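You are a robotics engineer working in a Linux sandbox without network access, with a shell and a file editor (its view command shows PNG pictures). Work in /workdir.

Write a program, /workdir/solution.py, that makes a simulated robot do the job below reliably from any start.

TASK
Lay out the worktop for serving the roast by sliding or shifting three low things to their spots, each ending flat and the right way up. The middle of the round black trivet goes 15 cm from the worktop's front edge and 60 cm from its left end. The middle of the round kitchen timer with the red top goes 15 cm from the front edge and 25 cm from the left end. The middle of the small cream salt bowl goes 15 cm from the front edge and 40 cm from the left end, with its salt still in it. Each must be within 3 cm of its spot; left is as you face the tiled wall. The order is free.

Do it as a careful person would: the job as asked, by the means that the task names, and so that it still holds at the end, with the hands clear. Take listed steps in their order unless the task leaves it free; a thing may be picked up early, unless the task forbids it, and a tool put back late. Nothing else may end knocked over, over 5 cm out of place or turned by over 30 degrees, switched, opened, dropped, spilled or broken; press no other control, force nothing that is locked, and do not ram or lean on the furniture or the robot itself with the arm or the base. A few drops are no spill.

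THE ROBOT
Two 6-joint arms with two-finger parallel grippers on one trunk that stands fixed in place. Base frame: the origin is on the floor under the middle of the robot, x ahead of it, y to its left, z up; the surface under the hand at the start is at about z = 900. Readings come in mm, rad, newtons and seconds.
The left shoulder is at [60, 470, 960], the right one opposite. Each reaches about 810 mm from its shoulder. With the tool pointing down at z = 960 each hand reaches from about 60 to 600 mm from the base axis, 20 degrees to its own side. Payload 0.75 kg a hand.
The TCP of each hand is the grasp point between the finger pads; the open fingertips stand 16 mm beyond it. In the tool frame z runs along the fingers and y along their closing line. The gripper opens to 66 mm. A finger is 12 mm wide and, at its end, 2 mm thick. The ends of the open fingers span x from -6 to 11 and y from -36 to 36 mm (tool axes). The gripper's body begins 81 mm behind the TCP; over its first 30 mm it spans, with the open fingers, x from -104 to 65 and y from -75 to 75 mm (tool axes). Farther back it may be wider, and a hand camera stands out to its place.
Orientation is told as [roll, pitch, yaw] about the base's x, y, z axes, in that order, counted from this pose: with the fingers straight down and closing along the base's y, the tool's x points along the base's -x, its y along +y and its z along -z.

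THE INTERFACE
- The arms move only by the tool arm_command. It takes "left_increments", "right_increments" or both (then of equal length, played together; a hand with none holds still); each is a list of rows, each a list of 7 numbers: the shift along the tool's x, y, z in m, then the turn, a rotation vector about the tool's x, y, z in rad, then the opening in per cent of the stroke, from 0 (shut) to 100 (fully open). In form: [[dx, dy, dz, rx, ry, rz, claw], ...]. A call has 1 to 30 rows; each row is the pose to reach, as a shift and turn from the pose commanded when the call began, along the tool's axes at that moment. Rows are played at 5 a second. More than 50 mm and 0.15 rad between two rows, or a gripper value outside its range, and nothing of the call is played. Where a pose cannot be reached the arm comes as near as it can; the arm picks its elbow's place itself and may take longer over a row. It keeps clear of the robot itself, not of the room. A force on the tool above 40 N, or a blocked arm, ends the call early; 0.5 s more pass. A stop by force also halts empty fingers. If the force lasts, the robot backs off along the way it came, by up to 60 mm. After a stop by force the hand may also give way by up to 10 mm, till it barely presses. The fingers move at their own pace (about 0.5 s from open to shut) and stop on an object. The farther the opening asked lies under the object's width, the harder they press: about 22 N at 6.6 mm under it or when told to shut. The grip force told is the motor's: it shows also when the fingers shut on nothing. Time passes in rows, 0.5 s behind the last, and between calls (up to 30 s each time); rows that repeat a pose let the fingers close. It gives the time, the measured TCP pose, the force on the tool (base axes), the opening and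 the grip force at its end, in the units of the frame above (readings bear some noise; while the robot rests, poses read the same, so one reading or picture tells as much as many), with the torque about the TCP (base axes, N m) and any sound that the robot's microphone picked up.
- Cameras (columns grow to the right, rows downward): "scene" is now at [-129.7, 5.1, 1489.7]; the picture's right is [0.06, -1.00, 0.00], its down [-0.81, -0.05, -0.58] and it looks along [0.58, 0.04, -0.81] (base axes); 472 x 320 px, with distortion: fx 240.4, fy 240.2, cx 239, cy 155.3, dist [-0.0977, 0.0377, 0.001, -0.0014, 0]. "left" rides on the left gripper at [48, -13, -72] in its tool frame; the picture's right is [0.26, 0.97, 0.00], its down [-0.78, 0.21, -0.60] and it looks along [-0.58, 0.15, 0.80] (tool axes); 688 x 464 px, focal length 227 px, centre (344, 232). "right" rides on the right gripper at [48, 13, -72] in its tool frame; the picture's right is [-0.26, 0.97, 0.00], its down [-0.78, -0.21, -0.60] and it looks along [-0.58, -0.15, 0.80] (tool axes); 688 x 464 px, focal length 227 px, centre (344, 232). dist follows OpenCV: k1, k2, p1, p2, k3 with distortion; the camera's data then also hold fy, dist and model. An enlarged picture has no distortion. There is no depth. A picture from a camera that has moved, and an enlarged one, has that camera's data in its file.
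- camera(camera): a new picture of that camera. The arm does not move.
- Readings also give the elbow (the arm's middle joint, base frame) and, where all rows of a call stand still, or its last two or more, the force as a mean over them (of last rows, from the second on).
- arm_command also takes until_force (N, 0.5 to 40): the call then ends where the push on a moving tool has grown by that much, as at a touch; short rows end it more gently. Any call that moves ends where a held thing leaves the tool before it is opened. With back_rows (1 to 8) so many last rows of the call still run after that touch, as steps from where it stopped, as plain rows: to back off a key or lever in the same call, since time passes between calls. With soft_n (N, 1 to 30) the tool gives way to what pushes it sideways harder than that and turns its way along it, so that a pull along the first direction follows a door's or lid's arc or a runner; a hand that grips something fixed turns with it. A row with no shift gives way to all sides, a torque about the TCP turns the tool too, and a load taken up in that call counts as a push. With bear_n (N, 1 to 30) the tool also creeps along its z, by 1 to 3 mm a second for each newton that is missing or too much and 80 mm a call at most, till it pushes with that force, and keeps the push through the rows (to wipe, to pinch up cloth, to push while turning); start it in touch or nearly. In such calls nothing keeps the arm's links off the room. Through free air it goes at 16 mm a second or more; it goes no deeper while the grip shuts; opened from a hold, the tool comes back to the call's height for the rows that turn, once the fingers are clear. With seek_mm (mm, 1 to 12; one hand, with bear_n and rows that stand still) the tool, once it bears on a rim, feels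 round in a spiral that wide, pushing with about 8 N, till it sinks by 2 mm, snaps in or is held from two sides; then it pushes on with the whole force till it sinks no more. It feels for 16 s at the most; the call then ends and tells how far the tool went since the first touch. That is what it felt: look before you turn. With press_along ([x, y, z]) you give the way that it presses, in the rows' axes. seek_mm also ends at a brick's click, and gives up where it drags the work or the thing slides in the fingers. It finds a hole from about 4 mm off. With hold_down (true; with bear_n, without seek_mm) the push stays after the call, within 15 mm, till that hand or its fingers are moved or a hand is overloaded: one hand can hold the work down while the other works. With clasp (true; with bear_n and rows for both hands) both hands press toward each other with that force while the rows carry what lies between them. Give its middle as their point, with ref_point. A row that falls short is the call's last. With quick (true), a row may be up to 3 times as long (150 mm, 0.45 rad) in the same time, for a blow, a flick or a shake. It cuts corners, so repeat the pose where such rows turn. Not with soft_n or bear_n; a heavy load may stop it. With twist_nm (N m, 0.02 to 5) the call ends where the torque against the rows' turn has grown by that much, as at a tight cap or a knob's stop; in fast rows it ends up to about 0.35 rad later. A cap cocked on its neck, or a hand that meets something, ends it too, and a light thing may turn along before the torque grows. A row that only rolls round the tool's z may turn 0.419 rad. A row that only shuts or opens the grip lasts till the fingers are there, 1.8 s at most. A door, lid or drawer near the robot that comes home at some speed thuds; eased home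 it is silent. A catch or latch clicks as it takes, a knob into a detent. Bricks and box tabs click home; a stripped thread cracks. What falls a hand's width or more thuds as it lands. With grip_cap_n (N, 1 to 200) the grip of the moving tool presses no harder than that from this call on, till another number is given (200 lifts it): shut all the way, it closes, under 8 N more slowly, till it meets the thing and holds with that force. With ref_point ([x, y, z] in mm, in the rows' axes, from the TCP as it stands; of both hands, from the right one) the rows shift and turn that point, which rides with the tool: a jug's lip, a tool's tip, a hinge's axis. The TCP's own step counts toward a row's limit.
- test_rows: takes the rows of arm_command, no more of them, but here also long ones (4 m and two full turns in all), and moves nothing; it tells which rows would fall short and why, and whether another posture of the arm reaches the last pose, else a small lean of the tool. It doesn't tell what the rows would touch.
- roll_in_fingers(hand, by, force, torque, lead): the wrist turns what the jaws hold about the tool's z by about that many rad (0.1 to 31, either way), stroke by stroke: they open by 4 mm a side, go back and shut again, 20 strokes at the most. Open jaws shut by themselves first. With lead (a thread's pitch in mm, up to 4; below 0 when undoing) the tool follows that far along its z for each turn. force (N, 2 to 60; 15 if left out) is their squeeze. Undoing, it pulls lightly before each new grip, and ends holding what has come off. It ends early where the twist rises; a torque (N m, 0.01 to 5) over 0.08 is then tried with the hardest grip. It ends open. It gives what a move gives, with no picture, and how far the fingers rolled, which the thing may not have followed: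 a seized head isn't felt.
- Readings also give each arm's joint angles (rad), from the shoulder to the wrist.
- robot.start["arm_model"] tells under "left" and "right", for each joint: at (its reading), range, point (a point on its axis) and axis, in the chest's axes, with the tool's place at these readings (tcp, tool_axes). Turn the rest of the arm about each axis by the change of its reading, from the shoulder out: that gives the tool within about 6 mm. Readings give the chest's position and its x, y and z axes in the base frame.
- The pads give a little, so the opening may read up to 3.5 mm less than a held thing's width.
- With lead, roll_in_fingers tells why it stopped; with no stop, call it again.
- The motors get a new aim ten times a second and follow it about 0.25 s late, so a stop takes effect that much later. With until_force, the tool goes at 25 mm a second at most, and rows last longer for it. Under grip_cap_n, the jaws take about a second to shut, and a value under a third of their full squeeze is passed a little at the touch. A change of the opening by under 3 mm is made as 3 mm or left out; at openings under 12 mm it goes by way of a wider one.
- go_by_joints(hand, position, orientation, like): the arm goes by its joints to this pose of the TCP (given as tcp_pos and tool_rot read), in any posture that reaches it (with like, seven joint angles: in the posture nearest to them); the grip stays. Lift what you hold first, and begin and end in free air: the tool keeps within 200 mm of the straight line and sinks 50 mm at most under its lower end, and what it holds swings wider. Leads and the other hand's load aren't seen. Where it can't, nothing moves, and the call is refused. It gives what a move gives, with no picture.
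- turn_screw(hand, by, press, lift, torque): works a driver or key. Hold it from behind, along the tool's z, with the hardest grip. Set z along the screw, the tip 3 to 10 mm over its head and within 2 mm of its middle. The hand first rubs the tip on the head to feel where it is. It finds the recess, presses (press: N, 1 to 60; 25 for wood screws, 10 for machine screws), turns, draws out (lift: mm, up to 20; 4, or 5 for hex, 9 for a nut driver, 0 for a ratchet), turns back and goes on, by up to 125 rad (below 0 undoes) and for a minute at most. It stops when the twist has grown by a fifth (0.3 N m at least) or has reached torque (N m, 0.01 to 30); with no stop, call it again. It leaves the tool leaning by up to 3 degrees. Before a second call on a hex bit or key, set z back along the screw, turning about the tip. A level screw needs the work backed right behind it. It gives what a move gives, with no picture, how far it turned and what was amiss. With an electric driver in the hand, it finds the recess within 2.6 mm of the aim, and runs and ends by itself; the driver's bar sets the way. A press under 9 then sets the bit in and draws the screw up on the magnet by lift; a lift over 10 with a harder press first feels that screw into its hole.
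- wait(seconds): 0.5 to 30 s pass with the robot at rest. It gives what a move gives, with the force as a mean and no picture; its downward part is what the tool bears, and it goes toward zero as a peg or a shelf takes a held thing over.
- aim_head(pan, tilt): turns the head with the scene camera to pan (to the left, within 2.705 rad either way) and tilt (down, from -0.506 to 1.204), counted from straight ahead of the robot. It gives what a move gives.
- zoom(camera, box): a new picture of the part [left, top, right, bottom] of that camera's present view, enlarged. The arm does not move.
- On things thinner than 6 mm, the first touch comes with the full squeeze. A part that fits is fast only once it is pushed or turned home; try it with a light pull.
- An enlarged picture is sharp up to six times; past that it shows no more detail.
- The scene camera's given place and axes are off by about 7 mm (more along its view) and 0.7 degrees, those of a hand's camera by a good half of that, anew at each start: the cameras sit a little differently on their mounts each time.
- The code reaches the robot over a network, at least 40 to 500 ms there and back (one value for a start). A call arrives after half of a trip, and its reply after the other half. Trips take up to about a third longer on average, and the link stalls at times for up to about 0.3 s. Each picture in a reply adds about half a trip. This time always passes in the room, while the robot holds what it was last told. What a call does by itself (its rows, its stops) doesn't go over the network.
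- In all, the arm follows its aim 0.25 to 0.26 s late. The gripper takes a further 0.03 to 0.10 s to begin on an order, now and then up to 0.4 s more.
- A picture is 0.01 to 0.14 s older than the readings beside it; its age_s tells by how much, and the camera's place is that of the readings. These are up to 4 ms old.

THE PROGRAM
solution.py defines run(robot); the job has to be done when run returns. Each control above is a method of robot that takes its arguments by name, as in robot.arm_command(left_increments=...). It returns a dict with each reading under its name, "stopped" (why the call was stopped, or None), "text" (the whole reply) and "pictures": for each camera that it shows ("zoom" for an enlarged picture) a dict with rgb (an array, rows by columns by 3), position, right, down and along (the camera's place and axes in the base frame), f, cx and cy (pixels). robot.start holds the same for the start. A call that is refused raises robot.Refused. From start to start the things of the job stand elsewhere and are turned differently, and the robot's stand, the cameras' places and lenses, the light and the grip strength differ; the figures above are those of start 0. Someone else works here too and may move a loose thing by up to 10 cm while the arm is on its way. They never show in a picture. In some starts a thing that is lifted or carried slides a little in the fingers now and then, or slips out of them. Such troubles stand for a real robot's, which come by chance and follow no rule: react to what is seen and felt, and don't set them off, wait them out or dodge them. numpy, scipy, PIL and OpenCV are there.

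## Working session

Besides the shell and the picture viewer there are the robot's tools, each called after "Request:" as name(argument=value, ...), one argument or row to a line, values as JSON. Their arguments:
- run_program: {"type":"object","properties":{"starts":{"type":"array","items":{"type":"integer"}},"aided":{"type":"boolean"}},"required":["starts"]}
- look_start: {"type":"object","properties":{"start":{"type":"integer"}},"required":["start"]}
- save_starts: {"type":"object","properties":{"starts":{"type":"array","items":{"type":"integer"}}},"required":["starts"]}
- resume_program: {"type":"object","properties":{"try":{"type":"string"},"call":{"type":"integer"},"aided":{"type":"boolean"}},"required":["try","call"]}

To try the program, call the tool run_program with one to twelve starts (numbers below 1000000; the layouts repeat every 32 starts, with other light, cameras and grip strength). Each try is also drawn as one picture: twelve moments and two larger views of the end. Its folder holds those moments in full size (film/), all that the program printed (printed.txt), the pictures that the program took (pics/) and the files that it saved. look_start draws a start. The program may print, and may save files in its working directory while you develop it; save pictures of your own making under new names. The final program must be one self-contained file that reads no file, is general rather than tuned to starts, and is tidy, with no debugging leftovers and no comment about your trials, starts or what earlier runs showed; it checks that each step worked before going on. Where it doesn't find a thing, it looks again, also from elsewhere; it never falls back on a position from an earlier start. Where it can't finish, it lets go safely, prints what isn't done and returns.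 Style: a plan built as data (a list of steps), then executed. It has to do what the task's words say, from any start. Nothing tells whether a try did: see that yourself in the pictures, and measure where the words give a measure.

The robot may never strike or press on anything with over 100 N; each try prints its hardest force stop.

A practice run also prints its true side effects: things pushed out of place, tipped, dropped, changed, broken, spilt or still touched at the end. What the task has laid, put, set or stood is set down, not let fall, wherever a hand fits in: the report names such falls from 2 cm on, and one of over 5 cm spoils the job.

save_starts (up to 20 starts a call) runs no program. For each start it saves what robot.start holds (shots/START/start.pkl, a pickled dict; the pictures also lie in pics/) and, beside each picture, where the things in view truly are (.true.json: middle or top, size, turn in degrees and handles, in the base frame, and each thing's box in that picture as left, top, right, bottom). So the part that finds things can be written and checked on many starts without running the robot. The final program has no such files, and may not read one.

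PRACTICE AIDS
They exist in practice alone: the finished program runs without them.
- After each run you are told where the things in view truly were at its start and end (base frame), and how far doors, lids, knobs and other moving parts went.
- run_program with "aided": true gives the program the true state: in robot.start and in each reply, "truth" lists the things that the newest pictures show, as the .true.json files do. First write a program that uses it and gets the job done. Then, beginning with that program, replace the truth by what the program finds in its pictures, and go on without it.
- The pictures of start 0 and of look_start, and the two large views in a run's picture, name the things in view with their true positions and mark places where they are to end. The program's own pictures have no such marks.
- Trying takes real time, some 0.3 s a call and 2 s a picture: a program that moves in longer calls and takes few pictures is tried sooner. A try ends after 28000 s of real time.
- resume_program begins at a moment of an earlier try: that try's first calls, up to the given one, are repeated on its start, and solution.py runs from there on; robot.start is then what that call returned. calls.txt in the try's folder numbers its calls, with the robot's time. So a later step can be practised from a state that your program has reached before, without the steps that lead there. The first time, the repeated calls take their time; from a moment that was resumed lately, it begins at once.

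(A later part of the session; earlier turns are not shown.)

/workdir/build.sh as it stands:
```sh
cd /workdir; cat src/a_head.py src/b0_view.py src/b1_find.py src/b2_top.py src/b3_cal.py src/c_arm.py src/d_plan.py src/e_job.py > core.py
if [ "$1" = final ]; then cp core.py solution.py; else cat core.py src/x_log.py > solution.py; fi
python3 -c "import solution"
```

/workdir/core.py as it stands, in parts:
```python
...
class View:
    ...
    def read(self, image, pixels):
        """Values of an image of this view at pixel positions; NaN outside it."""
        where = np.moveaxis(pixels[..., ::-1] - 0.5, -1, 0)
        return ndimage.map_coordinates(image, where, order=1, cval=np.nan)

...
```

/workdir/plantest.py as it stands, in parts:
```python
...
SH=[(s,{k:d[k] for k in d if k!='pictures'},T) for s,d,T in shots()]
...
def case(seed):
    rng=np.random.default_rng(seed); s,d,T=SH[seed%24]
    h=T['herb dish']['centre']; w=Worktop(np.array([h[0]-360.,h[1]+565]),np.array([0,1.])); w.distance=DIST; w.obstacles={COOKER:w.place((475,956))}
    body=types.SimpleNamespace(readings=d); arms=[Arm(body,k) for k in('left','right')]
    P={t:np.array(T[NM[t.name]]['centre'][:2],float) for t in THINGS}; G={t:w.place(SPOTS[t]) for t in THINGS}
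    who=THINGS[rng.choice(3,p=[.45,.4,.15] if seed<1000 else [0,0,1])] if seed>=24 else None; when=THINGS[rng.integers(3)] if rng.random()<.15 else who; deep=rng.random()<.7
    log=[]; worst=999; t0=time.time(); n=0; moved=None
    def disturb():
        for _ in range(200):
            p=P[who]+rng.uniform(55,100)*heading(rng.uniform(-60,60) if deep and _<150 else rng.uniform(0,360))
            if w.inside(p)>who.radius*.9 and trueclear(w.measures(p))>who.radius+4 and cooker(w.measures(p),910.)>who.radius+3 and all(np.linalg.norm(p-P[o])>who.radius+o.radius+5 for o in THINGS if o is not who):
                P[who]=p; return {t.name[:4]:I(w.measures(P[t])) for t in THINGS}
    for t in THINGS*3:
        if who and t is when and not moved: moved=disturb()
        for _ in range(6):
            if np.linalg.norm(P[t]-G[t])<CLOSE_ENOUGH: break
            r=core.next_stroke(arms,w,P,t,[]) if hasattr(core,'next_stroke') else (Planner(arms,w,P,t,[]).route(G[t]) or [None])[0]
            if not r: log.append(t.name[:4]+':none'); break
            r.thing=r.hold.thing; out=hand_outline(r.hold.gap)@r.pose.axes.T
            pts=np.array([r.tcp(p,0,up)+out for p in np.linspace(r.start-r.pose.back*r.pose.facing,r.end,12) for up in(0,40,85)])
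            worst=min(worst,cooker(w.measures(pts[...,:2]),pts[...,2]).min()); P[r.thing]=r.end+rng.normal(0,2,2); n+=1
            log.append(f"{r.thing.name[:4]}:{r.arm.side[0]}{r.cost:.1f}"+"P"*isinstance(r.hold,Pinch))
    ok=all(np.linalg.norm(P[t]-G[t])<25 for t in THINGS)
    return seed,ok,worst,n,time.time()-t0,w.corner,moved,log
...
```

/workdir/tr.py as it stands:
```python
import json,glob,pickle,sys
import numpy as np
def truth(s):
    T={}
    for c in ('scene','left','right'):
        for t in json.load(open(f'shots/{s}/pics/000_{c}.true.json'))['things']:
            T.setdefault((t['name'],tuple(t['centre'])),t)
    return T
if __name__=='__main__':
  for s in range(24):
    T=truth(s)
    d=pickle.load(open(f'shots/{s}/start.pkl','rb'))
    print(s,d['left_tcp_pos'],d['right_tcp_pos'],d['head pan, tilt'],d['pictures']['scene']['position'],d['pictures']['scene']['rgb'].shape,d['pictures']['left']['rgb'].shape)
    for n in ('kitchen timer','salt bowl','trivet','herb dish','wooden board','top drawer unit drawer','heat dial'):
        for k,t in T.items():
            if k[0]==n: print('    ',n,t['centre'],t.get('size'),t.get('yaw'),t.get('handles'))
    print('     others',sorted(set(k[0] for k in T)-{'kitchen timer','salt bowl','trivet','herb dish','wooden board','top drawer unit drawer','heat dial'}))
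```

View /workdir/runs/015_start31/film.png

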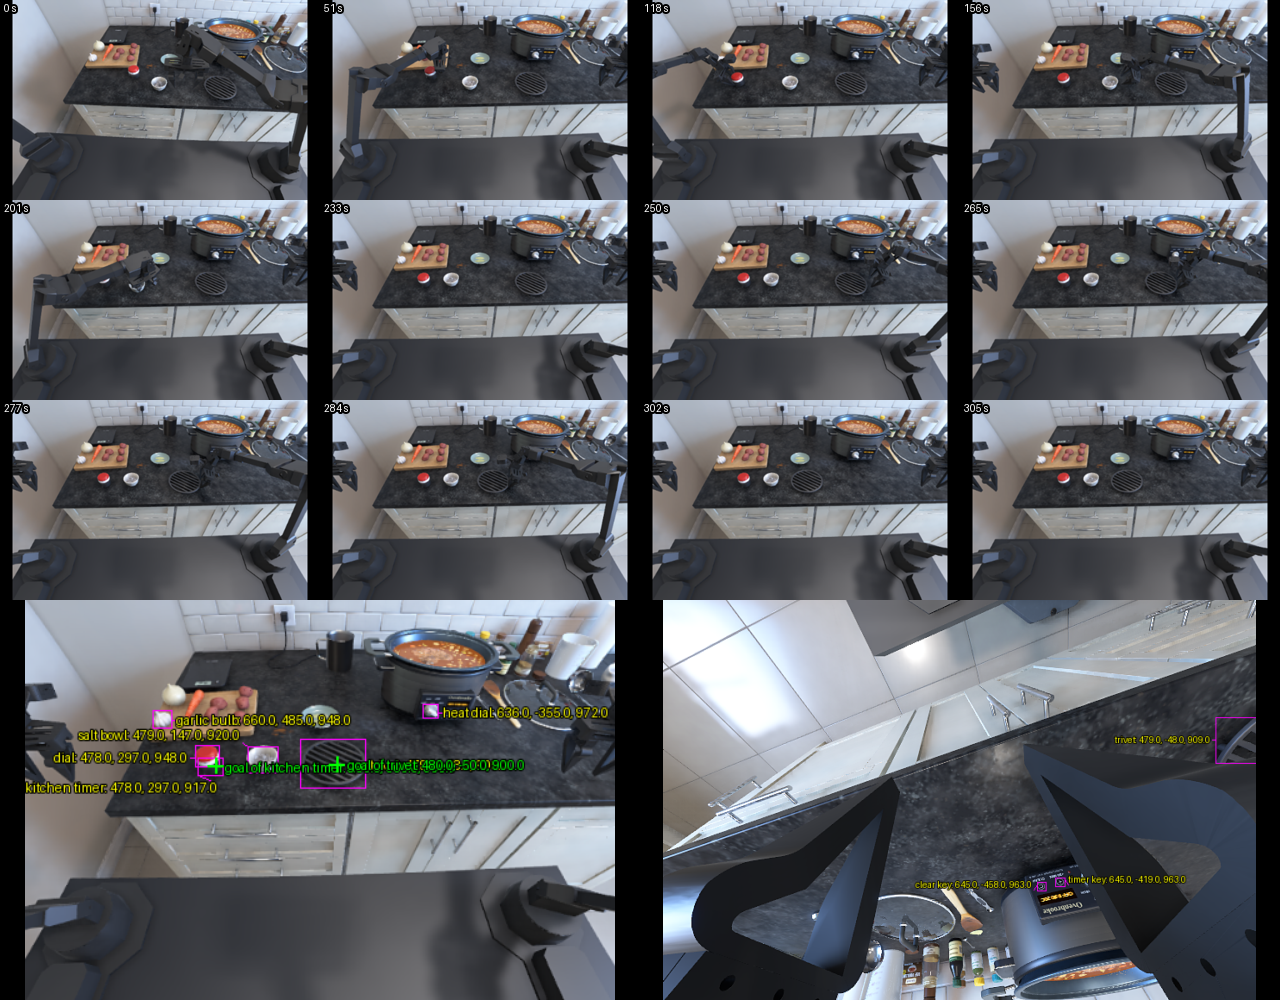

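Request:
save_starts(
  starts=[24,25,26,27,28,29,30,31],
)

```text
shots/24: start.pkl, pics/000_scene.true.json, pics/000_right.true.json, pics/000_left.true.json
shots/25: start.pkl, pics/000_scene.true.json, pics/000_right.true.json, pics/000_left.true.json
shots/26: start.pkl, pics/000_scene.true.json, pics/000_right.true.json, pics/000_left.true.json
shots/27: start.pkl, pics/000_scene.true.json, pics/000_right.true.json, pics/000_left.true.json
shots/28: start.pkl, pics/000_scene.true.json, pics/000_right.true.json, pics/000_left.true.json
shots/29: start.pkl, pics/000_scene.true.json, pics/000_right.true.json, pics/000_left.true.json
shots/30: start.pkl, pics/000_scene.true.json, pics/000_right.true.json, pics/000_left.true.json
shots/31: start.pkl, pics/000_scene.true.json, pics/000_right.true.json, pics/000_left.true.json
```

```bash
cd /workdir && cat data.py
```

```text
import pickle,numpy as np,glob
from tr import truth
def surveys(runs='007'):
    for f in sorted(glob.glob(f'runs/{runs}_start*/log.pkl')):
        L=pickle.load(open(f,'rb')); yield f.split('/')[1],L
def shots():
    for s in range(24):
        d=pickle.load(open(f'shots/{s}/start.pkl','rb')); yield s,d,{k[0]:t for k,t in truth(s).items()}
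```

```bash
cd /workdir && sed -i 's/range(24)/range(32)/' data.py && python3 - <<'E'
s=open('plantest.py').read()
s=s.replace("s,d,T=SH[seed%24]","s,d,T=SH[seed%24 if seed<2000 else (24,31)[seed%2] if seed<3000 else 24+seed%8]").replace("if seed<1000 else [0,0,1]","if seed<1000 or seed>=2000 else [0,0,1]")
s=s.replace("h=T['herb dish']['centre'];","h=T['herb dish']['centre'] if 'herb dish' in T else (690,-115);")
open('plantest.py','w').write(s)
E
python3 plantest.py "range(2000,2100)"; python3 plantest.py "range(3000,3080)"
```

```text
100 fail 0 near 0 mean strokes 3.82 max t 6.410827398300171 pinched [2001, 2003, 2005, 2007, 2010, 2011, 2012, 2013, 2015, 2017, 2019, 2021, 2022, 2023, 2025, 2026, 2027, 2029, 2030, 2032, 2033, 2034, 2035, 2037, 2039, 2041, 2043, 2045, 2046, 2047, 2048, 2049, 2051, 2052, 2053, 2055, 2057, 2059, 2061, 2063, 2065, 2067, 2069, 2070, 2071, 2072, 2073, 2074, 2075, 2076, 2077, 2079, 2080, 2081, 2083, 2085, 2086, 2087, 2089, 2091, 2093, 2094, 2095, 2096, 2097, 2099]
80 fail 0 near 0 mean strokes 3.4125 max t 5.402836561203003 pinched [3000, 3003, 3005, 3006, 3009, 3013, 3014, 3017, 3019, 3021, 3022, 3023, 3024, 3027, 3028, 3029, 3030, 3031, 3036, 3037, 3038, 3039, 3040, 3041, 3045, 3046, 3047, 3053, 3054, 3055, 3056, 3061, 3062, 3063, 3065, 3067, 3069, 3070, 3071, 3072, 3077, 3078, 3079]
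```

Request:
run_program(
  starts=[1024,1026,1029,1032,1036,1038,1041,1042,1045,1048,1052,1055],
  aided=false,
)

```text
start 1024: the program ran to its end; ended at 230 s after 166 calls; force stops 0; side effects: none; picture: runs/017_start1024/film.png
truly, at the start (base frame, mm): kitchen timer middle [279.0, 83.0, 917.0], turned 89.0 degrees; salt bowl middle [340.0, -79.0, 920.0], turned -144.0 degrees; trivet middle [401.0, -358.0, 909.0], turned 102.0 degrees; dial middle [279.0, 83.0, 948.0], turned to 0.0 degrees (shut 0.0, open 355.0); red potato middle [563.0, 135.0, 939.0], turned -45.0 degrees; red potato middle [578.0, 232.0, 939.0], turned -61.0 degrees; bay leaf middle [575.0, -115.0, 905.0], turned -86.0 degrees; top drawer unit drawer middle [462.0, 112.0, 779.0], slid to 0.0 (shut 0.0, open 475.0); herb dish middle [590.0, -115.0, 909.0], turned -90.0 degrees; bay leaf middle [604.0, -115.0, 905.0], turned -95.0 degrees; red potato middle [638.0, 140.0, 941.0], turned 16.0 degrees; red potato middle [641.0, 221.0, 936.0], turned -72.0 degrees; wooden board middle [625.0, 265.0, 911.0], turned -87.0 degrees; garlic bulb middle [560.0, 385.0, 948.0], turned -90.0 degrees; heat dial middle [535.0, -455.0, 972.0], turned to -60.0 degrees (shut -60.0, open 60.0)
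truly, at the end (base frame, mm): kitchen timer middle [378.0, 201.0, 917.0], turned 98.0 degrees; salt bowl middle [381.0, 48.0, 920.0], turned -145.0 degrees; trivet middle [381.0, -152.0, 909.0], turned 106.0 degrees; heat dial middle [535.0, -455.0, 972.0], turned to -60.0 degrees (shut -60.0, open 60.0); timer key middle [545.0, -519.0, 963.0], slid to -0.0 (shut 0.0, open 2.0); clear key middle [545.0, -558.0, 963.0], slid to -0.0 (shut 0.0, open 2.0); dial middle [378.0, 201.0, 948.0], turned to 0.0 degrees (shut 0.0, open 355.0); garlic bulb middle [560.0, 385.0, 948.0], turned -90.0 degrees; red potato middle [578.0, 232.0, 939.0], turned -61.0 degrees; slow cooker pot middle [700.0, -500.0, 1036.0], turned -90.0 degrees
truly, parts that move: dial turns from 0 (shut) to 355 (open) degrees: 0 at the start, 0 to 0 on the way, 0 at the end; top drawer unit drawer slides from 0 (shut) to 475 (open) mm: 0 at the start, 0 to 0 on the way, 0 at the end; heat dial turns from -60 (shut) to 60 (open) degrees: -60 at the start, -60 to -60 on the way, -60 at the end; timer key slides from 0 (shut) to 2 (open) mm: -0 at the start, -0 to -0 on the way, -0 at the end; clear key slides from 0 (shut) to 2 (open) mm: -0 at the start, -0 to -0 on the way, -0 at the end; second drawer unit drawer slides from 0 (shut) to 475 (open) mm: 0 at the start, 0 to 0 on the way, 0 at the end; left pantry cupboard door turns from 0 (shut) to 108 (open) degrees: 0 at the start, 0 to 0 on the way, 0 at the end
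Done: the timer is 3 mm from its spot.
Done: the salt bowl is 1 mm from its spot.
Done: the trivet is 1 mm from its spot.

start 1026: the program ran to its end; ended at 205 s after 183 calls; force stops 0; side effects: none; picture: runs/017_start1026/film.png
truly, at the start (base frame, mm): kitchen timer middle [384.0, 34.0, 917.0], turned -95.0 degrees; salt bowl middle [456.0, -64.0, 920.0], turned 180.0 degrees; trivet middle [445.0, -242.0, 909.0], turned -2.0 degrees; dial middle [384.0, 34.0, 948.0], turned to 0.0 degrees (shut 0.0, open 355.0); bay leaf middle [625.0, -115.0, 905.0], turned -86.0 degrees; red potato middle [613.0, 135.0, 939.0], turned -45.0 degrees; herb dish middle [640.0, -115.0, 909.0], turned -90.0 degrees; top drawer unit drawer middle [512.0, 112.0, 779.0], slid to 0.0 (shut 0.0, open 475.0); bay leaf middle [654.0, -115.0, 905.0], turned -95.0 degrees; red potato middle [628.0, 232.0, 939.0], turned -61.0 degrees; heat dial middle [586.0, -455.0, 972.0], turned to -60.0 degrees (shut -60.0, open 60.0); red potato middle [688.0, 140.0, 941.0], turned 16.0 degrees
truly, at the end (base frame, mm): kitchen timer middle [433.0, 206.0, 917.0], turned -72.0 degrees; salt bowl middle [430.0, 46.0, 920.0], turned -177.0 degrees; trivet middle [431.0, -149.0, 909.0], turned -1.0 degrees; heat dial middle [586.0, -455.0, 972.0], turned to -60.0 degrees (shut -60.0, open 60.0); dial middle [433.0, 206.0, 948.0], turned to 0.0 degrees (shut 0.0, open 355.0); timer key middle [595.0, -519.0, 963.0], slid to -0.0 (shut 0.0, open 2.0); clear key middle [595.0, -558.0, 963.0], slid to -0.0 (shut 0.0, open 2.0); garlic bulb middle [610.0, 385.0, 948.0], turned -90.0 degrees
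truly, parts that move: dial turns from 0 (shut) to 355 (open) degrees: 0 at the start, 0 to 0 on the way, 0 at the end; top drawer unit drawer slides from 0 (shut) to 475 (open) mm: 0 at the start, 0 to 0 on the way, 0 at the end; heat dial turns from -60 (shut) to 60 (open) degrees: -60 at the start, -60 to -60 on the way, -60 at the end; timer key slides from 0 (shut) to 2 (open) mm: -0 at the start, -0 to -0 on the way, -0 at the end; second drawer unit drawer slides from 0 (shut) to 475 (open) mm: 0 at the start, 0 to 0 on the way, 0 at the end; left pantry cupboard door turns from 0 (shut) to 108 (open) degrees: 0 at the start, 0 to 0 on the way, 0 at the end; clear key slides from 0 (shut) to 2 (open) mm: -0 at the start, -0 to -0 on the way, -0 at the end
Looking again: something is under the fingers.
Done: the timer is 10 mm from its spot.
Done: the salt bowl is 4 mm from its spot.
Done: the trivet is 1 mm from its spot.

start 1029: the program ran to its end; ended at 149 s after 144 calls; force stops 0; side effects: none; picture: runs/017_start1029/film.png
truly, at the start (base frame, mm): kitchen timer middle [405.0, 25.0, 917.0], turned -83.0 degrees; salt bowl middle [494.0, -166.0, 920.0], turned 71.0 degrees; trivet middle [397.0, -451.0, 909.0], turned -98.0 degrees; dial middle [405.0, 25.0, 948.0], turned to 0.0 degrees (shut 0.0, open 355.0); red potato middle [613.0, 35.0, 939.0], turned -45.0 degrees; top drawer unit drawer middle [512.0, 12.0, 779.0], slid to 0.0 (shut 0.0, open 475.0); red potato middle [628.0, 132.0, 939.0], turned -61.0 degrees; red potato middle [688.0, 40.0, 941.0], turned 16.0 degrees; bay leaf middle [625.0, -215.0, 905.0], turned -86.0 degrees; garlic bulb middle [610.0, 285.0, 948.0], turned -90.0 degrees; red potato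 middle [691.0, 121.0, 936.0], turned -72.0 degrees; herb dish middle [640.0, -215.0, 909.0], turned -90.0 degrees; wooden board middle [675.0, 165.0, 911.0], turned -87.0 degrees
truly, at the end (base frame, mm): kitchen timer middle [429.0, 98.0, 917.0], turned -80.0 degrees; salt bowl middle [430.0, -54.0, 920.0], turned 78.0 degrees; trivet middle [431.0, -249.0, 909.0], turned -96.0 degrees; heat dial middle [586.0, -555.0, 972.0], turned to -60.0 degrees (shut -60.0, open 60.0); timer key middle [595.0, -619.0, 963.0], slid to -0.0 (shut 0.0, open 2.0); clear key middle [595.0, -658.0, 963.0], slid to -0.0 (shut 0.0, open 2.0); garlic bulb middle [610.0, 285.0, 948.0], turned -90.0 degrees
truly, parts that move: dial turns from 0 (shut) to 355 (open) degrees: 0 at the start, 0 to 0 on the way, 0 at the end; top drawer unit drawer slides from 0 (shut) to 475 (open) mm: 0 at the start, 0 to 0 on the way, 0 at the end; heat dial turns from -60 (shut) to 60 (open) degrees: -60 at the start, -60 to -60 on the way, -60 at the end; timer key slides from 0 (shut) to 2 (open) mm: -0 at the start, -0 to -0 on the way, -0 at the end; clear key slides from 0 (shut) to 2 (open) mm: -0 at the start, -0 to -0 on the way, -0 at the end; second drawer unit drawer slides from 0 (shut) to 475 (open) mm: 0 at the start, 0 to 0 on the way, 0 at the end; left pantry cupboard door turns from 0 (shut) to 108 (open) degrees: 0 at the start, 0 to 0 on the way, 0 at the end
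Done: the timer is 1 mm from its spot.
Done: the salt bowl is 4 mm from its spot.
Done: the trivet is 1 mm from its spot.

start 1032: the program ran to its end; ended at 237 s after 193 calls; force stops 0; side effects: none; picture: runs/017_start1032/film.png
truly, at the start (base frame, mm): kitchen timer middle [403.0, 119.0, 917.0], turned 107.0 degrees; salt bowl middle [401.0, -1.0, 920.0], turned -171.0 degrees; trivet middle [355.0, -268.0, 909.0], turned -99.0 degrees; dial middle [403.0, 119.0, 948.0], turned to 0.0 degrees (shut 0.0, open 355.0); red potato middle [563.0, 235.0, 939.0], turned -45.0 degrees; bay leaf middle [575.0, -15.0, 905.0], turned -86.0 degrees; red potato middle [578.0, 332.0, 939.0], turned -61.0 degrees; top drawer unit drawer middle [462.0, 212.0, 779.0], slid to 0.0 (shut 0.0, open 475.0); herb dish middle [590.0, -15.0, 909.0], turned -90.0 degrees; red potato middle [638.0, 240.0, 941.0], turned 16.0 degrees; bay leaf middle [604.0, -15.0, 905.0], turned -95.0 degrees; red potato middle [641.0, 321.0, 936.0], turned -72.0 degrees; heat dial middle [536.0, -355.0, 972.0], turned to -60.0 degrees (shut -60.0, open 60.0); wooden board middle [625.0, 365.0, 911.0], turned -87.0 degrees; garlic bulb middle [560.0, 485.0, 948.0], turned -90.0 degrees; red potato middle [708.0, 240.0, 940.0], turned -11.0 degrees
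truly, at the end (base frame, mm): kitchen timer middle [382.0, 306.0, 917.0], turned 111.0 degrees; salt bowl middle [380.0, 150.0, 920.0], turned -169.0 degrees; trivet middle [379.0, -49.0, 909.0], turned -91.0 degrees; dial middle [382.0, 306.0, 948.0], turned to 0.0 degrees (shut 0.0, open 355.0); clear key middle [545.0, -458.0, 963.0], slid to -0.0 (shut 0.0, open 2.0); timer key middle [545.0, -419.0, 963.0], slid to -0.0 (shut 0.0, open 2.0); garlic bulb middle [560.0, 485.0, 948.0], turned -90.0 degrees; heat dial middle [536.0, -355.0, 972.0], turned to -60.0 degrees (shut -60.0, open 60.0); red potato middle [578.0, 332.0, 939.0], turned -61.0 degrees; red potato middle [563.0, 235.0, 939.0], turned -45.0 degrees; wooden board middle [625.0, 365.0, 911.0], turned -87.0 degrees; carrot middle [630.0, 410.0, 938.0], turned -6.0 degrees
truly, parts that move: dial turns from 0 (shut) to 355 (open) degrees: 0 at the start, 0 to 0 on the way, 0 at the end; top drawer unit drawer slides from 0 (shut) to 475 (open) mm: 0 at the start, 0 to 0 on the way, 0 at the end; heat dial turns from -60 (shut) to 60 (open) degrees: -60 at the start, -60 to -60 on the way, -60 at the end; clear key slides from 0 (shut) to 2 (open) mm: -0 at the start, -0 to -0 on the way, -0 at the end; timer key slides from 0 (shut) to 2 (open) mm: -0 at the start, -0 to -0 on the way, -0 at the end; second drawer unit drawer slides from 0 (shut) to 475 (open) mm: 0 at the start, 0 to 0 on the way, 0 at the end; left pantry cupboard door turns from 0 (shut) to 108 (open) degrees: 0 at the start, 0 to 0 on the way, 0 at the end
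Looking again: the timer is not where it should be.
Done: the timer is 7 mm from its spot.
Done: the salt bowl is 1 mm from its spot.
Done: the trivet is 1 mm from its spot.

start 1036: the program ran to its end; ended at 185 s after 165 calls; force stops 0; side effects: none; picture: runs/017_start1036/film.png
truly, at the start (base frame, mm): kitchen timer middle [462.0, 140.0, 917.0], turned 125.0 degrees; salt bowl middle [418.0, -29.0, 920.0], turned 36.0 degrees; trivet middle [477.0, -257.0, 909.0], turned 6.0 degrees; dial middle [462.0, 140.0, 948.0], turned to 0.0 degrees (shut 0.0, open 355.0); red potato middle [613.0, 185.0, 939.0], turned -45.0 degrees; red potato middle [628.0, 282.0, 939.0], turned -61.0 degrees; top drawer unit drawer middle [512.0, 162.0, 779.0], slid to 0.0 (shut 0.0, open 475.0); bay leaf middle [625.0, -65.0, 905.0], turned -86.0 degrees; red potato middle [688.0, 190.0, 941.0], turned 16.0 degrees; herb dish middle [640.0, -65.0, 909.0], turned -90.0 degrees; bay leaf middle [654.0, -65.0, 905.0], turned -95.0 degrees; red potato middle [691.0, 271.0, 936.0], turned -72.0 degrees; garlic bulb middle [610.0, 435.0, 948.0], turned -90.0 degrees; wooden board middle [675.0, 315.0, 911.0], turned -87.0 degrees
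truly, at the end (base frame, mm): kitchen timer middle [424.0, 249.0, 917.0], turned 122.0 degrees; salt bowl middle [429.0, 96.0, 920.0], turned 38.0 degrees; trivet middle [431.0, -100.0, 909.0], turned 5.0 degrees; dial middle [424.0, 249.0, 948.0], turned to 0.0 degrees (shut 0.0, open 355.0); clear key middle [595.0, -508.0, 963.0], slid to -0.0 (shut 0.0, open 2.0); timer key middle [595.0, -469.0, 963.0], slid to -0.0 (shut 0.0, open 2.0); heat dial middle [586.0, -405.0, 972.0], turned to -60.0 degrees (shut -60.0, open 60.0); garlic bulb middle [610.0, 435.0, 948.0], turned -90.0 degrees
truly, parts that move: dial turns from 0 (shut) to 355 (open) degrees: 0 at the start, 0 to 0 on the way, 0 at the end; top drawer unit drawer slides from 0 (shut) to 475 (open) mm: 0 at the start, 0 to 0 on the way, 0 at the end; clear key slides from 0 (shut) to 2 (open) mm: -0 at the start, -0 to -0 on the way, -0 at the end; timer key slides from 0 (shut) to 2 (open) mm: -0 at the start, -0 to -0 on the way, -0 at the end; heat dial turns from -60 (shut) to 60 (open) degrees: -60 at the start, -60 to -60 on the way, -60 at the end; second drawer unit drawer slides from 0 (shut) to 475 (open) mm: 0 at the start, 0 to 0 on the way, 0 at the end; left pantry cupboard door turns from 0 (shut) to 108 (open) degrees: 0 at the start, 0 to 0 on the way, 0 at the end
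Looking again: the timer is not before the fingers.
Done: the timer is 5 mm from its spot.
Done: the salt bowl is 4 mm from its spot.
Done: the trivet is 1 mm from its spot.

start 1038: the program ran to its end; ended at 179 s after 172 calls; force stops 0; side effects: none; picture: runs/017_start1038/film.png
truly, at the start (base frame, mm): kitchen timer middle [380.0, -18.0, 917.0], turned -154.0 degrees; salt bowl middle [494.0, -170.0, 920.0], turned -136.0 degrees; trivet middle [409.0, -445.0, 909.0], turned -129.0 degrees; dial middle [380.0, -18.0, 948.0], turned to 0.0 degrees (shut 0.0, open 355.0); red potato middle [613.0, 35.0, 939.0], turned -45.0 degrees; red potato middle [628.0, 132.0, 939.0], turned -61.0 degrees; top drawer unit drawer middle [512.0, 12.0, 779.0], slid to 0.0 (shut 0.0, open 475.0); red potato middle [688.0, 40.0, 941.0], turned 16.0 degrees; heat dial middle [586.0, -555.0, 972.0], turned to -60.0 degrees (shut -60.0, open 60.0); garlic bulb middle [610.0, 285.0, 948.0], turned -90.0 degrees; bay leaf middle [625.0, -215.0, 905.0], turned -86.0 degrees
truly, at the end (base frame, mm): kitchen timer middle [427.0, 97.0, 917.0], turned -156.0 degrees; salt bowl middle [428.0, -51.0, 920.0], turned -134.0 degrees; trivet middle [429.0, -249.0, 909.0], turned -132.0 degrees; heat dial middle [586.0, -555.0, 972.0], turned to -60.0 degrees (shut -60.0, open 60.0); timer key middle [595.0, -619.0, 963.0], slid to -0.0 (shut 0.0, open 2.0); clear key middle [595.0, -658.0, 963.0], slid to -0.0 (shut 0.0, open 2.0); garlic bulb middle [610.0, 285.0, 948.0], turned -90.0 degrees
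truly, parts that move: dial turns from 0 (shut) to 355 (open) degrees: 0 at the start, 0 to 0 on the way, 0 at the end; top drawer unit drawer slides from 0 (shut) to 475 (open) mm: 0 at the start, 0 to 0 on the way, 0 at the end; heat dial turns from -60 (shut) to 60 (open) degrees: -60 at the start, -60 to -60 on the way, -60 at the end; clear key slides from 0 (shut) to 2 (open) mm: -0 at the start, -0 to -0 on the way, -0 at the end; second drawer unit drawer slides from 0 (shut) to 475 (open) mm: 0 at the start, 0 to 0 on the way, 0 at the end; right pantry cupboard door turns from 0 (shut) to 108 (open) degrees: 0 at the start, 0 to 0 on the way, 0 at the end; left pantry cupboard door turns from 0 (shut) to 108 (open) degrees: 0 at the start, 0 to 0 on the way, 0 at the end; timer key slides from 0 (shut) to 2 (open) mm: -0 at the start, -0 to -0 on the way, -0 at the end
Looking again: the trivet is not where it should be.
Done: the timer is 4 mm from its spot.
Done: the salt bowl is 1 mm from its spot.
Done: the trivet is 0 mm from its spot.

start 1041: the program ran to its end; ended at 146 s after 157 calls; force stops 0; side effects: none; picture: runs/017_start1041/film.png
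truly, at the start (base frame, mm): kitchen timer middle [460.0, 256.0, 917.0], turned 44.0 degrees; salt bowl middle [431.0, 87.0, 920.0], turned 70.0 degrees; trivet middle [406.0, -190.0, 909.0], turned -15.0 degrees; dial middle [460.0, 256.0, 948.0], turned to 0.0 degrees (shut 0.0, open 355.0); red potato middle [613.0, 285.0, 939.0], turned -45.0 degrees; bay leaf middle [625.0, 35.0, 905.0], turned -86.0 degrees; heat dial middle [586.0, -305.0, 972.0], turned to -60.0 degrees (shut -60.0, open 60.0); herb dish middle [640.0, 35.0, 909.0], turned -90.0 degrees; bay leaf middle [654.0, 35.0, 905.0], turned -95.0 degrees; top drawer unit drawer middle [512.0, 262.0, 779.0], slid to 0.0 (shut 0.0, open 475.0); red potato middle [628.0, 382.0, 939.0], turned -61.0 degrees
truly, at the end (base frame, mm): kitchen timer middle [429.0, 346.0, 917.0], turned 59.0 degrees; salt bowl middle [432.0, 200.0, 920.0], turned 76.0 degrees; trivet middle [430.0, 0.0, 909.0], turned -18.0 degrees; dial middle [429.0, 346.0, 948.0], turned to 0.4 degrees (shut 0.0, open 355.0); clear key middle [595.0, -408.0, 963.0], slid to -0.0 (shut 0.0, open 2.0); garlic bulb middle [610.0, 535.0, 948.0], turned -90.0 degrees; timer key middle [595.0, -369.0, 963.0], slid to -0.0 (shut 0.0, open 2.0); heat dial middle [586.0, -305.0, 972.0], turned to -60.0 degrees (shut -60.0, open 60.0); red potato middle [628.0, 382.0, 939.0], turned -61.0 degrees; red potato middle [613.0, 285.0, 939.0], turned -45.0 degrees
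truly, parts that move: dial turns from 0 (shut) to 355 (open) degrees: 0 at the start, 0 to 0.4 on the way, 0.4 at the end; heat dial turns from -60 (shut) to 60 (open) degrees: -60 at the start, -60 to -60 on the way, -60 at the end; top drawer unit drawer slides from 0 (shut) to 475 (open) mm: 0 at the start, 0 to 0 on the way, 0 at the end; clear key slides from 0 (shut) to 2 (open) mm: -0 at the start, -0 to -0 on the way, -0 at the end; second drawer unit drawer slides from 0 (shut) to 475 (open) mm: 0 at the start, 0 to 0 on the way, 0 at the end; left pantry cupboard door turns from 0 (shut) to 108 (open) degrees: 0 at the start, 0 to 0 on the way, 0 at the end; timer key slides from 0 (shut) to 2 (open) mm: -0 at the start, -0 to -0 on the way, -0 at the end
Done: the timer is 2 mm from its spot.
Done: the salt bowl is 1 mm from its spot.
Done: the trivet is 2 mm from its spot.

start 1042: the program ran to its end; ended at 156 s after 161 calls; force stops 0; side effects: none; picture: runs/017_start1042/film.png
truly, at the start (base frame, mm): kitchen timer middle [396.0, 244.0, 917.0], turned 127.0 degrees; salt bowl middle [330.0, 130.0, 920.0], turned -26.0 degrees; trivet middle [376.0, -230.0, 909.0], turned 149.0 degrees; dial middle [396.0, 244.0, 948.0], turned to 0.0 degrees (shut 0.0, open 355.0); red potato middle [563.0, 335.0, 939.0], turned -45.0 degrees; red potato middle [578.0, 432.0, 939.0], turned -61.0 degrees; heat dial middle [536.0, -255.0, 972.0], turned to -60.0 degrees (shut -60.0, open 60.0); bay leaf middle [575.0, 85.0, 905.0], turned -86.0 degrees; red potato middle [638.0, 340.0, 941.0], turned 16.0 degrees; top drawer unit drawer middle [462.0, 312.0, 779.0], slid to 0.0 (shut 0.0, open 475.0); herb dish middle [590.0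, 85.0, 909.0], turned -90.0 degrees; red potato middle [641.0, 421.0, 936.0], turned -72.0 degrees; garlic bulb middle [560.0, 585.0, 948.0], turned -90.0 degrees; bay leaf middle [604.0, 85.0, 905.0], turned -95.0 degrees; wooden board middle [625.0, 465.0, 911.0], turned -87.0 degrees; carrot middle [630.0, 510.0, 938.0], turned -6.0 degrees
truly, at the end (base frame, mm): kitchen timer middle [381.0, 397.0, 917.0], turned 90.0 degrees; salt bowl middle [383.0, 249.0, 920.0], turned -23.0 degrees; trivet middle [380.0, 48.0, 909.0], turned 153.0 degrees; dial middle [381.0, 397.0, 948.0], turned to 0.8 degrees (shut 0.0, open 355.0); clear key middle [545.0, -358.0, 963.0], slid to -0.0 (shut 0.0, open 2.0); garlic bulb middle [560.0, 585.0, 948.0], turned -90.0 degrees; red potato middle [578.0, 432.0, 939.0], turned -61.0 degrees; timer key middle [545.0, -319.0, 963.0], slid to -0.0 (shut 0.0, open 2.0); red potato middle [563.0, 335.0, 939.0], turned -45.0 degrees; heat dial middle [536.0, -255.0, 972.0], turned to -60.0 degrees (shut -60.0, open 60.0); wooden board middle [625.0, 465.0, 911.0], turned -87.0 degrees; top drawer unit drawer middle [462.0, 312.0, 779.0], slid to 0.0 (shut 0.0, open 475.0); red potato middle [641.0, 421.0, 936.0], turned -72.0 degrees; carrot middle [630.0, 510.0, 938.0], turned -6.0 degrees; red potato middle [638.0, 340.0, 941.0], turned 16.0 degrees; oval measuring spoon middle [656.0, -516.0, 904.0], turned -168.0 degrees
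truly, parts that move: dial turns from 0 (shut) to 355 (open) degrees: 0 at the start, 0 to 1.3 on the way, 0.8 at the end; heat dial turns from -60 (shut) to 60 (open) degrees: -60 at the start, -60 to -60 on the way, -60 at the end; top drawer unit drawer slides from 0 (shut) to 475 (open) mm: 0 at the start, 0 to 0 on the way, 0 at the end; timer key slides from 0 (shut) to 2 (open) mm: -0 at the start, -0 to -0 on the way, -0 at the end; clear key slides from 0 (shut) to 2 (open) mm: -0 at the start, -0 to -0 on the way, -0 at the end; second drawer unit drawer slides from 0 (shut) to 475 (open) mm: 0 at the start, 0 to 0 on the way, 0 at the end
Done: the timer is 2 mm from its spot.
Done: the salt bowl is 2 mm from its spot.
Done: the trivet is 1 mm from its spot.

start 1045: the program ran to its end; ended at 180 s after 168 calls; force stops 0; side effects: none; picture: runs/017_start1045/film.png
truly, at the start (base frame, mm): kitchen timer middle [315.0, 261.0, 917.0], turned 61.0 degrees; salt bowl middle [445.0, 37.0, 920.0], turned -49.0 degrees; trivet middle [370.0, -182.0, 909.0], turned -112.0 degrees; dial middle [315.0, 261.0, 948.0], turned to 0.0 degrees (shut 0.0, open 355.0); red potato middle [563.0, 235.0, 939.0], turned -45.0 degrees; red potato middle [578.0, 332.0, 939.0], turned -61.0 degrees; red potato middle [638.0, 240.0, 941.0], turned 16.0 degrees; top drawer unit drawer middle [462.0, 212.0, 779.0], slid to 0.0 (shut 0.0, open 475.0); red potato middle [641.0, 321.0, 936.0], turned -72.0 degrees; bay leaf middle [575.0, -15.0, 905.0], turned -86.0 degrees; wooden board middle [625.0, 365.0, 911.0], turned -87.0 degrees; garlic bulb middle [560.0, 485.0, 948.0], turned -90.0 degrees; herb dish middle [590.0, -15.0, 909.0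], turned -90.0 degrees; bay leaf middle [604.0, -15.0, 905.0], turned -95.0 degrees; carrot middle [630.0, 410.0, 938.0], turned -6.0 degrees; red potato middle [709.0, 240.0, 940.0], turned -11.0 degrees
truly, at the end (base frame, mm): kitchen timer middle [381.0, 299.0, 917.0], turned 62.0 degrees; salt bowl middle [380.0, 147.0, 920.0], turned -53.0 degrees; trivet middle [380.0, -51.0, 909.0], turned -114.0 degrees; dial middle [381.0, 299.0, 948.0], turned to 0.1 degrees (shut 0.0, open 355.0); clear key middle [545.0, -458.0, 963.0], slid to -0.0 (shut 0.0, open 2.0); timer key middle [545.0, -419.0, 963.0], slid to -0.0 (shut 0.0, open 2.0); garlic bulb middle [560.0, 485.0, 948.0], turned -90.0 degrees; heat dial middle [535.0, -355.0, 972.0], turned to -60.0 degrees (shut -60.0, open 60.0); red potato middle [578.0, 332.0, 939.0], turned -61.0 degrees; red potato middle [563.0, 235.0, 939.0], turned -45.0 degrees; wooden board middle [625.0, 365.0, 911.0], turned -87.0 degrees; carrot middle [630.0, 410.0, 938.0], turned -6.0 degrees
truly, parts that move: dial turns from 0 (shut) to 355 (open) degrees: 0 at the start, 0 to 0.1 on the way, 0.1 at the end; top drawer unit drawer slides from 0 (shut) to 475 (open) mm: 0 at the start, 0 to 0 on the way, 0 at the end; heat dial turns from -60 (shut) to 60 (open) degrees: -60 at the start, -60 to -60 on the way, -60 at the end; clear key slides from 0 (shut) to 2 (open) mm: -0 at the start, -0 to -0 on the way, -0 at the end; timer key slides from 0 (shut) to 2 (open) mm: -0 at the start, -0 to -0 on the way, -0 at the end; second drawer unit drawer slides from 0 (shut) to 475 (open) mm: 0 at the start, 0 to 0 on the way, 0 at the end; left pantry cupboard door turns from 0 (shut) to 108 (open) degrees: 0 at the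 start, 0 to 0 on the way, 0 at the end
Looking again: the timer is not before the fingers.
Done: the timer is 1 mm from its spot.
Done: the salt bowl is 1 mm from its spot.
Done: the trivet is 1 mm from its spot.

start 1048: the program ran to its end; ended at 212 s after 214 calls; force stops 0; side effects: none; picture: runs/017_start1048/film.png
truly, at the start (base frame, mm): kitchen timer middle [453.0, 61.0, 917.0], turned 75.0 degrees; salt bowl middle [465.0, -71.0, 920.0], turned 76.0 degrees; trivet middle [450.0, -282.0, 909.0], turned 10.0 degrees; dial middle [453.0, 61.0, 948.0], turned to 0.0 degrees (shut 0.0, open 355.0); bay leaf middle [675.0, -115.0, 905.0], turned -86.0 degrees; red potato middle [663.0, 135.0, 939.0], turned -45.0 degrees; herb dish middle [690.0, -115.0, 909.0], turned -90.0 degrees; bay leaf middle [704.0, -115.0, 905.0], turned -95.0 degrees; top drawer unit drawer middle [562.0, 112.0, 779.0], slid to 0.0 (shut 0.0, open 475.0); heat dial middle [636.0, -455.0, 972.0], turned to -60.0 degrees (shut -60.0, open 60.0)
truly, at the end (base frame, mm): kitchen timer middle [485.0, 197.0, 917.0], turned 63.0 degrees; salt bowl middle [477.0, 48.0, 920.0], turned 82.0 degrees; trivet middle [481.0, -151.0, 909.0], turned 14.0 degrees; dial middle [485.0, 197.0, 948.0], turned to 0.4 degrees (shut 0.0, open 355.0); heat dial middle [636.0, -455.0, 972.0], turned to -60.0 degrees (shut -60.0, open 60.0); timer key middle [645.0, -519.0, 963.0], slid to -0.0 (shut 0.0, open 2.0); clear key middle [645.0, -558.0, 963.0], slid to -0.0 (shut 0.0, open 2.0)
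truly, parts that move: dial turns from 0 (shut) to 355 (open) degrees: 0 at the start, 0 to 0.5 on the way, 0.4 at the end; top drawer unit drawer slides from 0 (shut) to 475 (open) mm: 0 at the start, 0 to 0 on the way, 0 at the end; heat dial turns from -60 (shut) to 60 (open) degrees: -60 at the start, -60 to -60 on the way, -60 at the end; second drawer unit drawer slides from 0 (shut) to 475 (open) mm: 0 at the start, 0 to 0 on the way, 0 at the end; left pantry cupboard door turns from 0 (shut) to 108 (open) degrees: 0 at the start, 0 to 0 on the way, 0 at the end; timer key slides from 0 (shut) to 2 (open) mm: -0 at the start, -0 to -0 on the way, -0 at the end; clear key slides from 0 (shut) to 2 (open) mm: -0 at the start, -0 to -0 on the way, -0 at the end
Done: the timer is 6 mm from its spot.
Done: the salt bowl is 5 mm from its spot.
Done: the trivet is 1 mm from its spot.

start 1052: the program ran to its end; ended at 217 s after 193 calls; force stops 0; side effects: none; picture: runs/017_start1052/film.png
truly, at the start (base frame, mm): kitchen timer middle [340.0, 20.0, 917.0], turned -100.0 degrees; salt bowl middle [435.0, -113.0, 920.0], turned -40.0 degrees; trivet middle [433.0, -326.0, 909.0], turned -129.0 degrees; dial middle [340.0, 20.0, 948.0], turned to 0.0 degrees (shut 0.0, open 355.0); red potato middle [613.0, 85.0, 939.0], turned -45.0 degrees; top drawer unit drawer middle [512.0, 62.0, 779.0], slid to 0.0 (shut 0.0, open 475.0); red potato middle [628.0, 182.0, 939.0], turned -61.0 degrees; bay leaf middle [625.0, -165.0, 905.0], turned -86.0 degrees; herb dish middle [640.0, -165.0, 909.0], turned -90.0 degrees; bay leaf middle [654.0, -165.0, 905.0], turned -95.0 degrees; red potato middle [688.0, 90.0, 941.0], turned 16.0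 degrees; garlic bulb middle [610.0, 335.0, 948.0], turned -90.0 degrees
truly, at the end (base frame, mm): kitchen timer middle [431.0, 157.0, 917.0], turned -92.0 degrees; salt bowl middle [431.0, -2.0, 920.0], turned -39.0 degrees; trivet middle [432.0, -199.0, 909.0], turned -130.0 degrees; heat dial middle [585.0, -505.0, 972.0], turned to -60.0 degrees (shut -60.0, open 60.0); timer key middle [595.0, -569.0, 963.0], slid to -0.0 (shut 0.0, open 2.0); clear key middle [595.0, -608.0, 963.0], slid to -0.0 (shut 0.0, open 2.0); dial middle [431.0, 157.0, 948.0], turned to 0.0 degrees (shut 0.0, open 355.0); garlic bulb middle [610.0, 335.0, 948.0], turned -90.0 degrees
truly, parts that move: dial turns from 0 (shut) to 355 (open) degrees: 0 at the start, 0 to 0.1 on the way, 0 at the end; top drawer unit drawer slides from 0 (shut) to 475 (open) mm: 0 at the start, 0 to 0 on the way, 0 at the end; heat dial turns from -60 (shut) to 60 (open) degrees: -60 at the start, -60 to -60 on the way, -60 at the end; timer key slides from 0 (shut) to 2 (open) mm: -0 at the start, -0 to -0 on the way, -0 at the end; clear key slides from 0 (shut) to 2 (open) mm: -0 at the start, -0 to -0 on the way, -0 at the end; second drawer unit drawer slides from 0 (shut) to 475 (open) mm: 0 at the start, 0 to 0 on the way, 0 at the end; left pantry cupboard door turns from 0 (shut) to 108 (open) degrees: 0 at the start, 0 to 0 on the way, 0 at the end
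Looking again: the timer is not before the fingers.
Done: the timer is 11 mm from its spot.
Done: the salt bowl is 1 mm from its spot.
Done: the trivet is 2 mm from its spot.

start 1055: the program ran to its end; ended at 490 s after 347 calls; force stops 0; side effects: none; picture: runs/017_start1055/film.png
truly, at the start (base frame, mm): kitchen timer middle [539.0, 195.0, 917.0], turned 150.0 degrees; salt bowl middle [450.0, 43.0, 920.0], turned 173.0 degrees; trivet middle [457.0, -294.0, 909.0], turned -127.0 degrees; dial middle [539.0, 195.0, 948.0], turned to 0.0 degrees (shut 0.0, open 355.0); red potato middle [663.0, 235.0, 939.0], turned -45.0 degrees; red potato middle [678.0, 332.0, 939.0], turned -61.0 degrees; top drawer unit drawer middle [562.0, 212.0, 779.0], slid to 0.0 (shut 0.0, open 475.0); red potato middle [738.0, 240.0, 941.0], turned 16.0 degrees; garlic bulb middle [660.0, 485.0, 948.0], turned -90.0 degrees; red potato middle [741.0, 321.0, 936.0], turned -72.0 degrees; wooden board middle [725.0, 365.0, 911.0], turned -87.0 degrees
truly, at the end (base frame, mm): kitchen timer middle [473.0, 300.0, 917.0], turned 145.0 degrees; salt bowl middle [481.0, 143.0, 920.0], turned 157.0 degrees; trivet middle [485.0, -47.0, 909.0], turned -131.0 degrees; dial middle [473.0, 300.0, 948.0], turned to 0.0 degrees (shut 0.0, open 355.0); clear key middle [645.0, -458.0, 963.0], slid to -0.0 (shut 0.0, open 2.0); timer key middle [645.0, -419.0, 963.0], slid to -0.0 (shut 0.0, open 2.0); garlic bulb middle [660.0, 485.0, 948.0], turned -90.0 degrees; heat dial middle [636.0, -355.0, 972.0], turned to -60.0 degrees (shut -60.0, open 60.0)
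truly, parts that move: dial turns from 0 (shut) to 355 (open) degrees: 0 at the start, 0 to 0 on the way, 0 at the end; top drawer unit drawer slides from 0 (shut) to 475 (open) mm: 0 at the start, 0 to 0 on the way, 0 at the end; timer key slides from 0 (shut) to 2 (open) mm: -0 at the start, -0 to -0 on the way, -0 at the end; heat dial turns from -60 (shut) to 60 (open) degrees: -60 at the start, -60 to -60 on the way, -60 at the end; clear key slides from 0 (shut) to 2 (open) mm: -0 at the start, -0 to -0 on the way, -0 at the end; second drawer unit drawer slides from 0 (shut) to 475 (open) mm: 0 at the start, 0 to 0 on the way, 0 at the end; left pantry cupboard door turns from 0 (shut) to 108 (open) degrees: 0 at the start, 0 to 0 on the way, 0 at the end
Looking again: the trivet is not where it should be.
Looking again: the trivet has left the fingers.
Looking again: something is under the fingers.
Looking again: something is under the fingers.
Looking again: the trivet has left the fingers.
Looking again: the trivet has left the fingers.
Done: the timer is 6 mm from its spot.
Done: the salt bowl is 7 mm from its spot.
Done: the trivet is 6 mm from its spot.
```

```bash
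cd /workdir && cmp solution.py core.py && cmp solution.py runs/017_start1055/solution.py && mkdir -p keep && cp solution.py keep/solution_20of20.py && cp -r src keep/src_20of20 && sh build.sh && echo dev build ready
```

```text
dev build ready
```

Request:
run_program(
  starts=[1055,1026],
  aided=true,
)

```text
start 1055: the program ran to its end; ended at 273 s after 210 calls; force stops 0; side effects: none; picture: runs/018_start1055/film.png
truly, at the start (base frame, mm): kitchen timer middle [539.0, 195.0, 917.0], turned 150.0 degrees; salt bowl middle [450.0, 43.0, 920.0], turned 173.0 degrees; trivet middle [457.0, -294.0, 909.0], turned -127.0 degrees; dial middle [539.0, 195.0, 948.0], turned to 0.0 degrees (shut 0.0, open 355.0); red potato middle [663.0, 235.0, 939.0], turned -45.0 degrees; red potato middle [678.0, 332.0, 939.0], turned -61.0 degrees; top drawer unit drawer middle [562.0, 212.0, 779.0], slid to 0.0 (shut 0.0, open 475.0); red potato middle [738.0, 240.0, 941.0], turned 16.0 degrees; garlic bulb middle [660.0, 485.0, 948.0], turned -90.0 degrees; red potato middle [741.0, 321.0, 936.0], turned -72.0 degrees; wooden board middle [725.0, 365.0, 911.0], turned -87.0 degrees
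truly, at the end (base frame, mm): kitchen timer middle [467.0, 294.0, 917.0], turned 146.0 degrees; salt bowl middle [483.0, 146.0, 920.0], turned 159.0 degrees; trivet middle [479.0, -48.0, 909.0], turned -125.0 degrees; dial middle [467.0, 294.0, 948.0], turned to 0.0 degrees (shut 0.0, open 355.0); clear key middle [645.0, -458.0, 963.0], slid to -0.0 (shut 0.0, open 2.0); timer key middle [645.0, -419.0, 963.0], slid to -0.0 (shut 0.0, open 2.0); garlic bulb middle [660.0, 485.0, 948.0], turned -90.0 degrees; heat dial middle [636.0, -355.0, 972.0], turned to -60.0 degrees (shut -60.0, open 60.0)
truly, parts that move: dial turns from 0 (shut) to 355 (open) degrees: 0 at the start, 0 to 0 on the way, 0 at the end; top drawer unit drawer slides from 0 (shut) to 475 (open) mm: 0 at the start, 0 to 0 on the way, 0 at the end; timer key slides from 0 (shut) to 2 (open) mm: -0 at the start, -0 to -0 on the way, -0 at the end; heat dial turns from -60 (shut) to 60 (open) degrees: -60 at the start, -60 to -60 on the way, -60 at the end; clear key slides from 0 (shut) to 2 (open) mm: -0 at the start, -0 to -0 on the way, -0 at the end; second drawer unit drawer slides from 0 (shut) to 475 (open) mm: 0 at the start, 0 to 0 on the way, 0 at the end; right pantry cupboard door turns from 0 (shut) to 108 (open) degrees: 0 at the start, 0 to 0 on the way, 0 at the end; left pantry cupboard door turns from 0 (shut) to 108 (open) degrees: 0 at the start, 0 to 0 on the way, 0 at the end
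Done: the timer is 13 mm from its spot.
Done: the salt bowl is 4 mm from its spot.
Done: the trivet is 2 mm from its spot.

start 1026: the program ran to its end; ended at 171 s after 157 calls; force stops 0; side effects: none; picture: runs/018_start1026/film.png
truly, at the start (base frame, mm): kitchen timer middle [384.0, 34.0, 917.0], turned -95.0 degrees; salt bowl middle [456.0, -64.0, 920.0], turned 180.0 degrees; trivet middle [445.0, -242.0, 909.0], turned -2.0 degrees; dial middle [384.0, 34.0, 948.0], turned to 0.0 degrees (shut 0.0, open 355.0); bay leaf middle [625.0, -115.0, 905.0], turned -86.0 degrees; red potato middle [613.0, 135.0, 939.0], turned -45.0 degrees; herb dish middle [640.0, -115.0, 909.0], turned -90.0 degrees; top drawer unit drawer middle [512.0, 112.0, 779.0], slid to 0.0 (shut 0.0, open 475.0); bay leaf middle [654.0, -115.0, 905.0], turned -95.0 degrees; red potato middle [628.0, 232.0, 939.0], turned -61.0 degrees; heat dial middle [586.0, -455.0, 972.0], turned to -60.0 degrees (shut -60.0, open 60.0); red potato middle [688.0, 140.0, 941.0], turned 16.0 degrees
truly, at the end (base frame, mm): kitchen timer middle [433.0, 207.0, 917.0], turned -72.0 degrees; salt bowl middle [429.0, 47.0, 920.0], turned -176.0 degrees; trivet middle [428.0, -148.0, 909.0], turned -2.0 degrees; heat dial middle [586.0, -455.0, 972.0], turned to -60.0 degrees (shut -60.0, open 60.0); dial middle [433.0, 207.0, 948.0], turned to 0.0 degrees (shut 0.0, open 355.0); timer key middle [595.0, -519.0, 963.0], slid to -0.0 (shut 0.0, open 2.0); clear key middle [595.0, -558.0, 963.0], slid to -0.0 (shut 0.0, open 2.0); garlic bulb middle [610.0, 385.0, 948.0], turned -90.0 degrees
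truly, parts that move: dial turns from 0 (shut) to 355 (open) degrees: 0 at the start, 0 to 0 on the way, 0 at the end; top drawer unit drawer slides from 0 (shut) to 475 (open) mm: 0 at the start, 0 to 0 on the way, 0 at the end; heat dial turns from -60 (shut) to 60 (open) degrees: -60 at the start, -60 to -60 on the way, -60 at the end; timer key slides from 0 (shut) to 2 (open) mm: -0 at the start, -0 to -0 on the way, -0 at the end; second drawer unit drawer slides from 0 (shut) to 475 (open) mm: 0 at the start, 0 to 0 on the way, 0 at the end; left pantry cupboard door turns from 0 (shut) to 108 (open) degrees: 0 at the start, 0 to 0 on the way, 0 at the end; clear key slides from 0 (shut) to 2 (open) mm: -0 at the start, -0 to -0 on the way, -0 at the end
Done: the timer is 10 mm from its spot.
Done: the salt bowl is 2 mm from its spot.
Done: the trivet is 3 mm from its spot.
```

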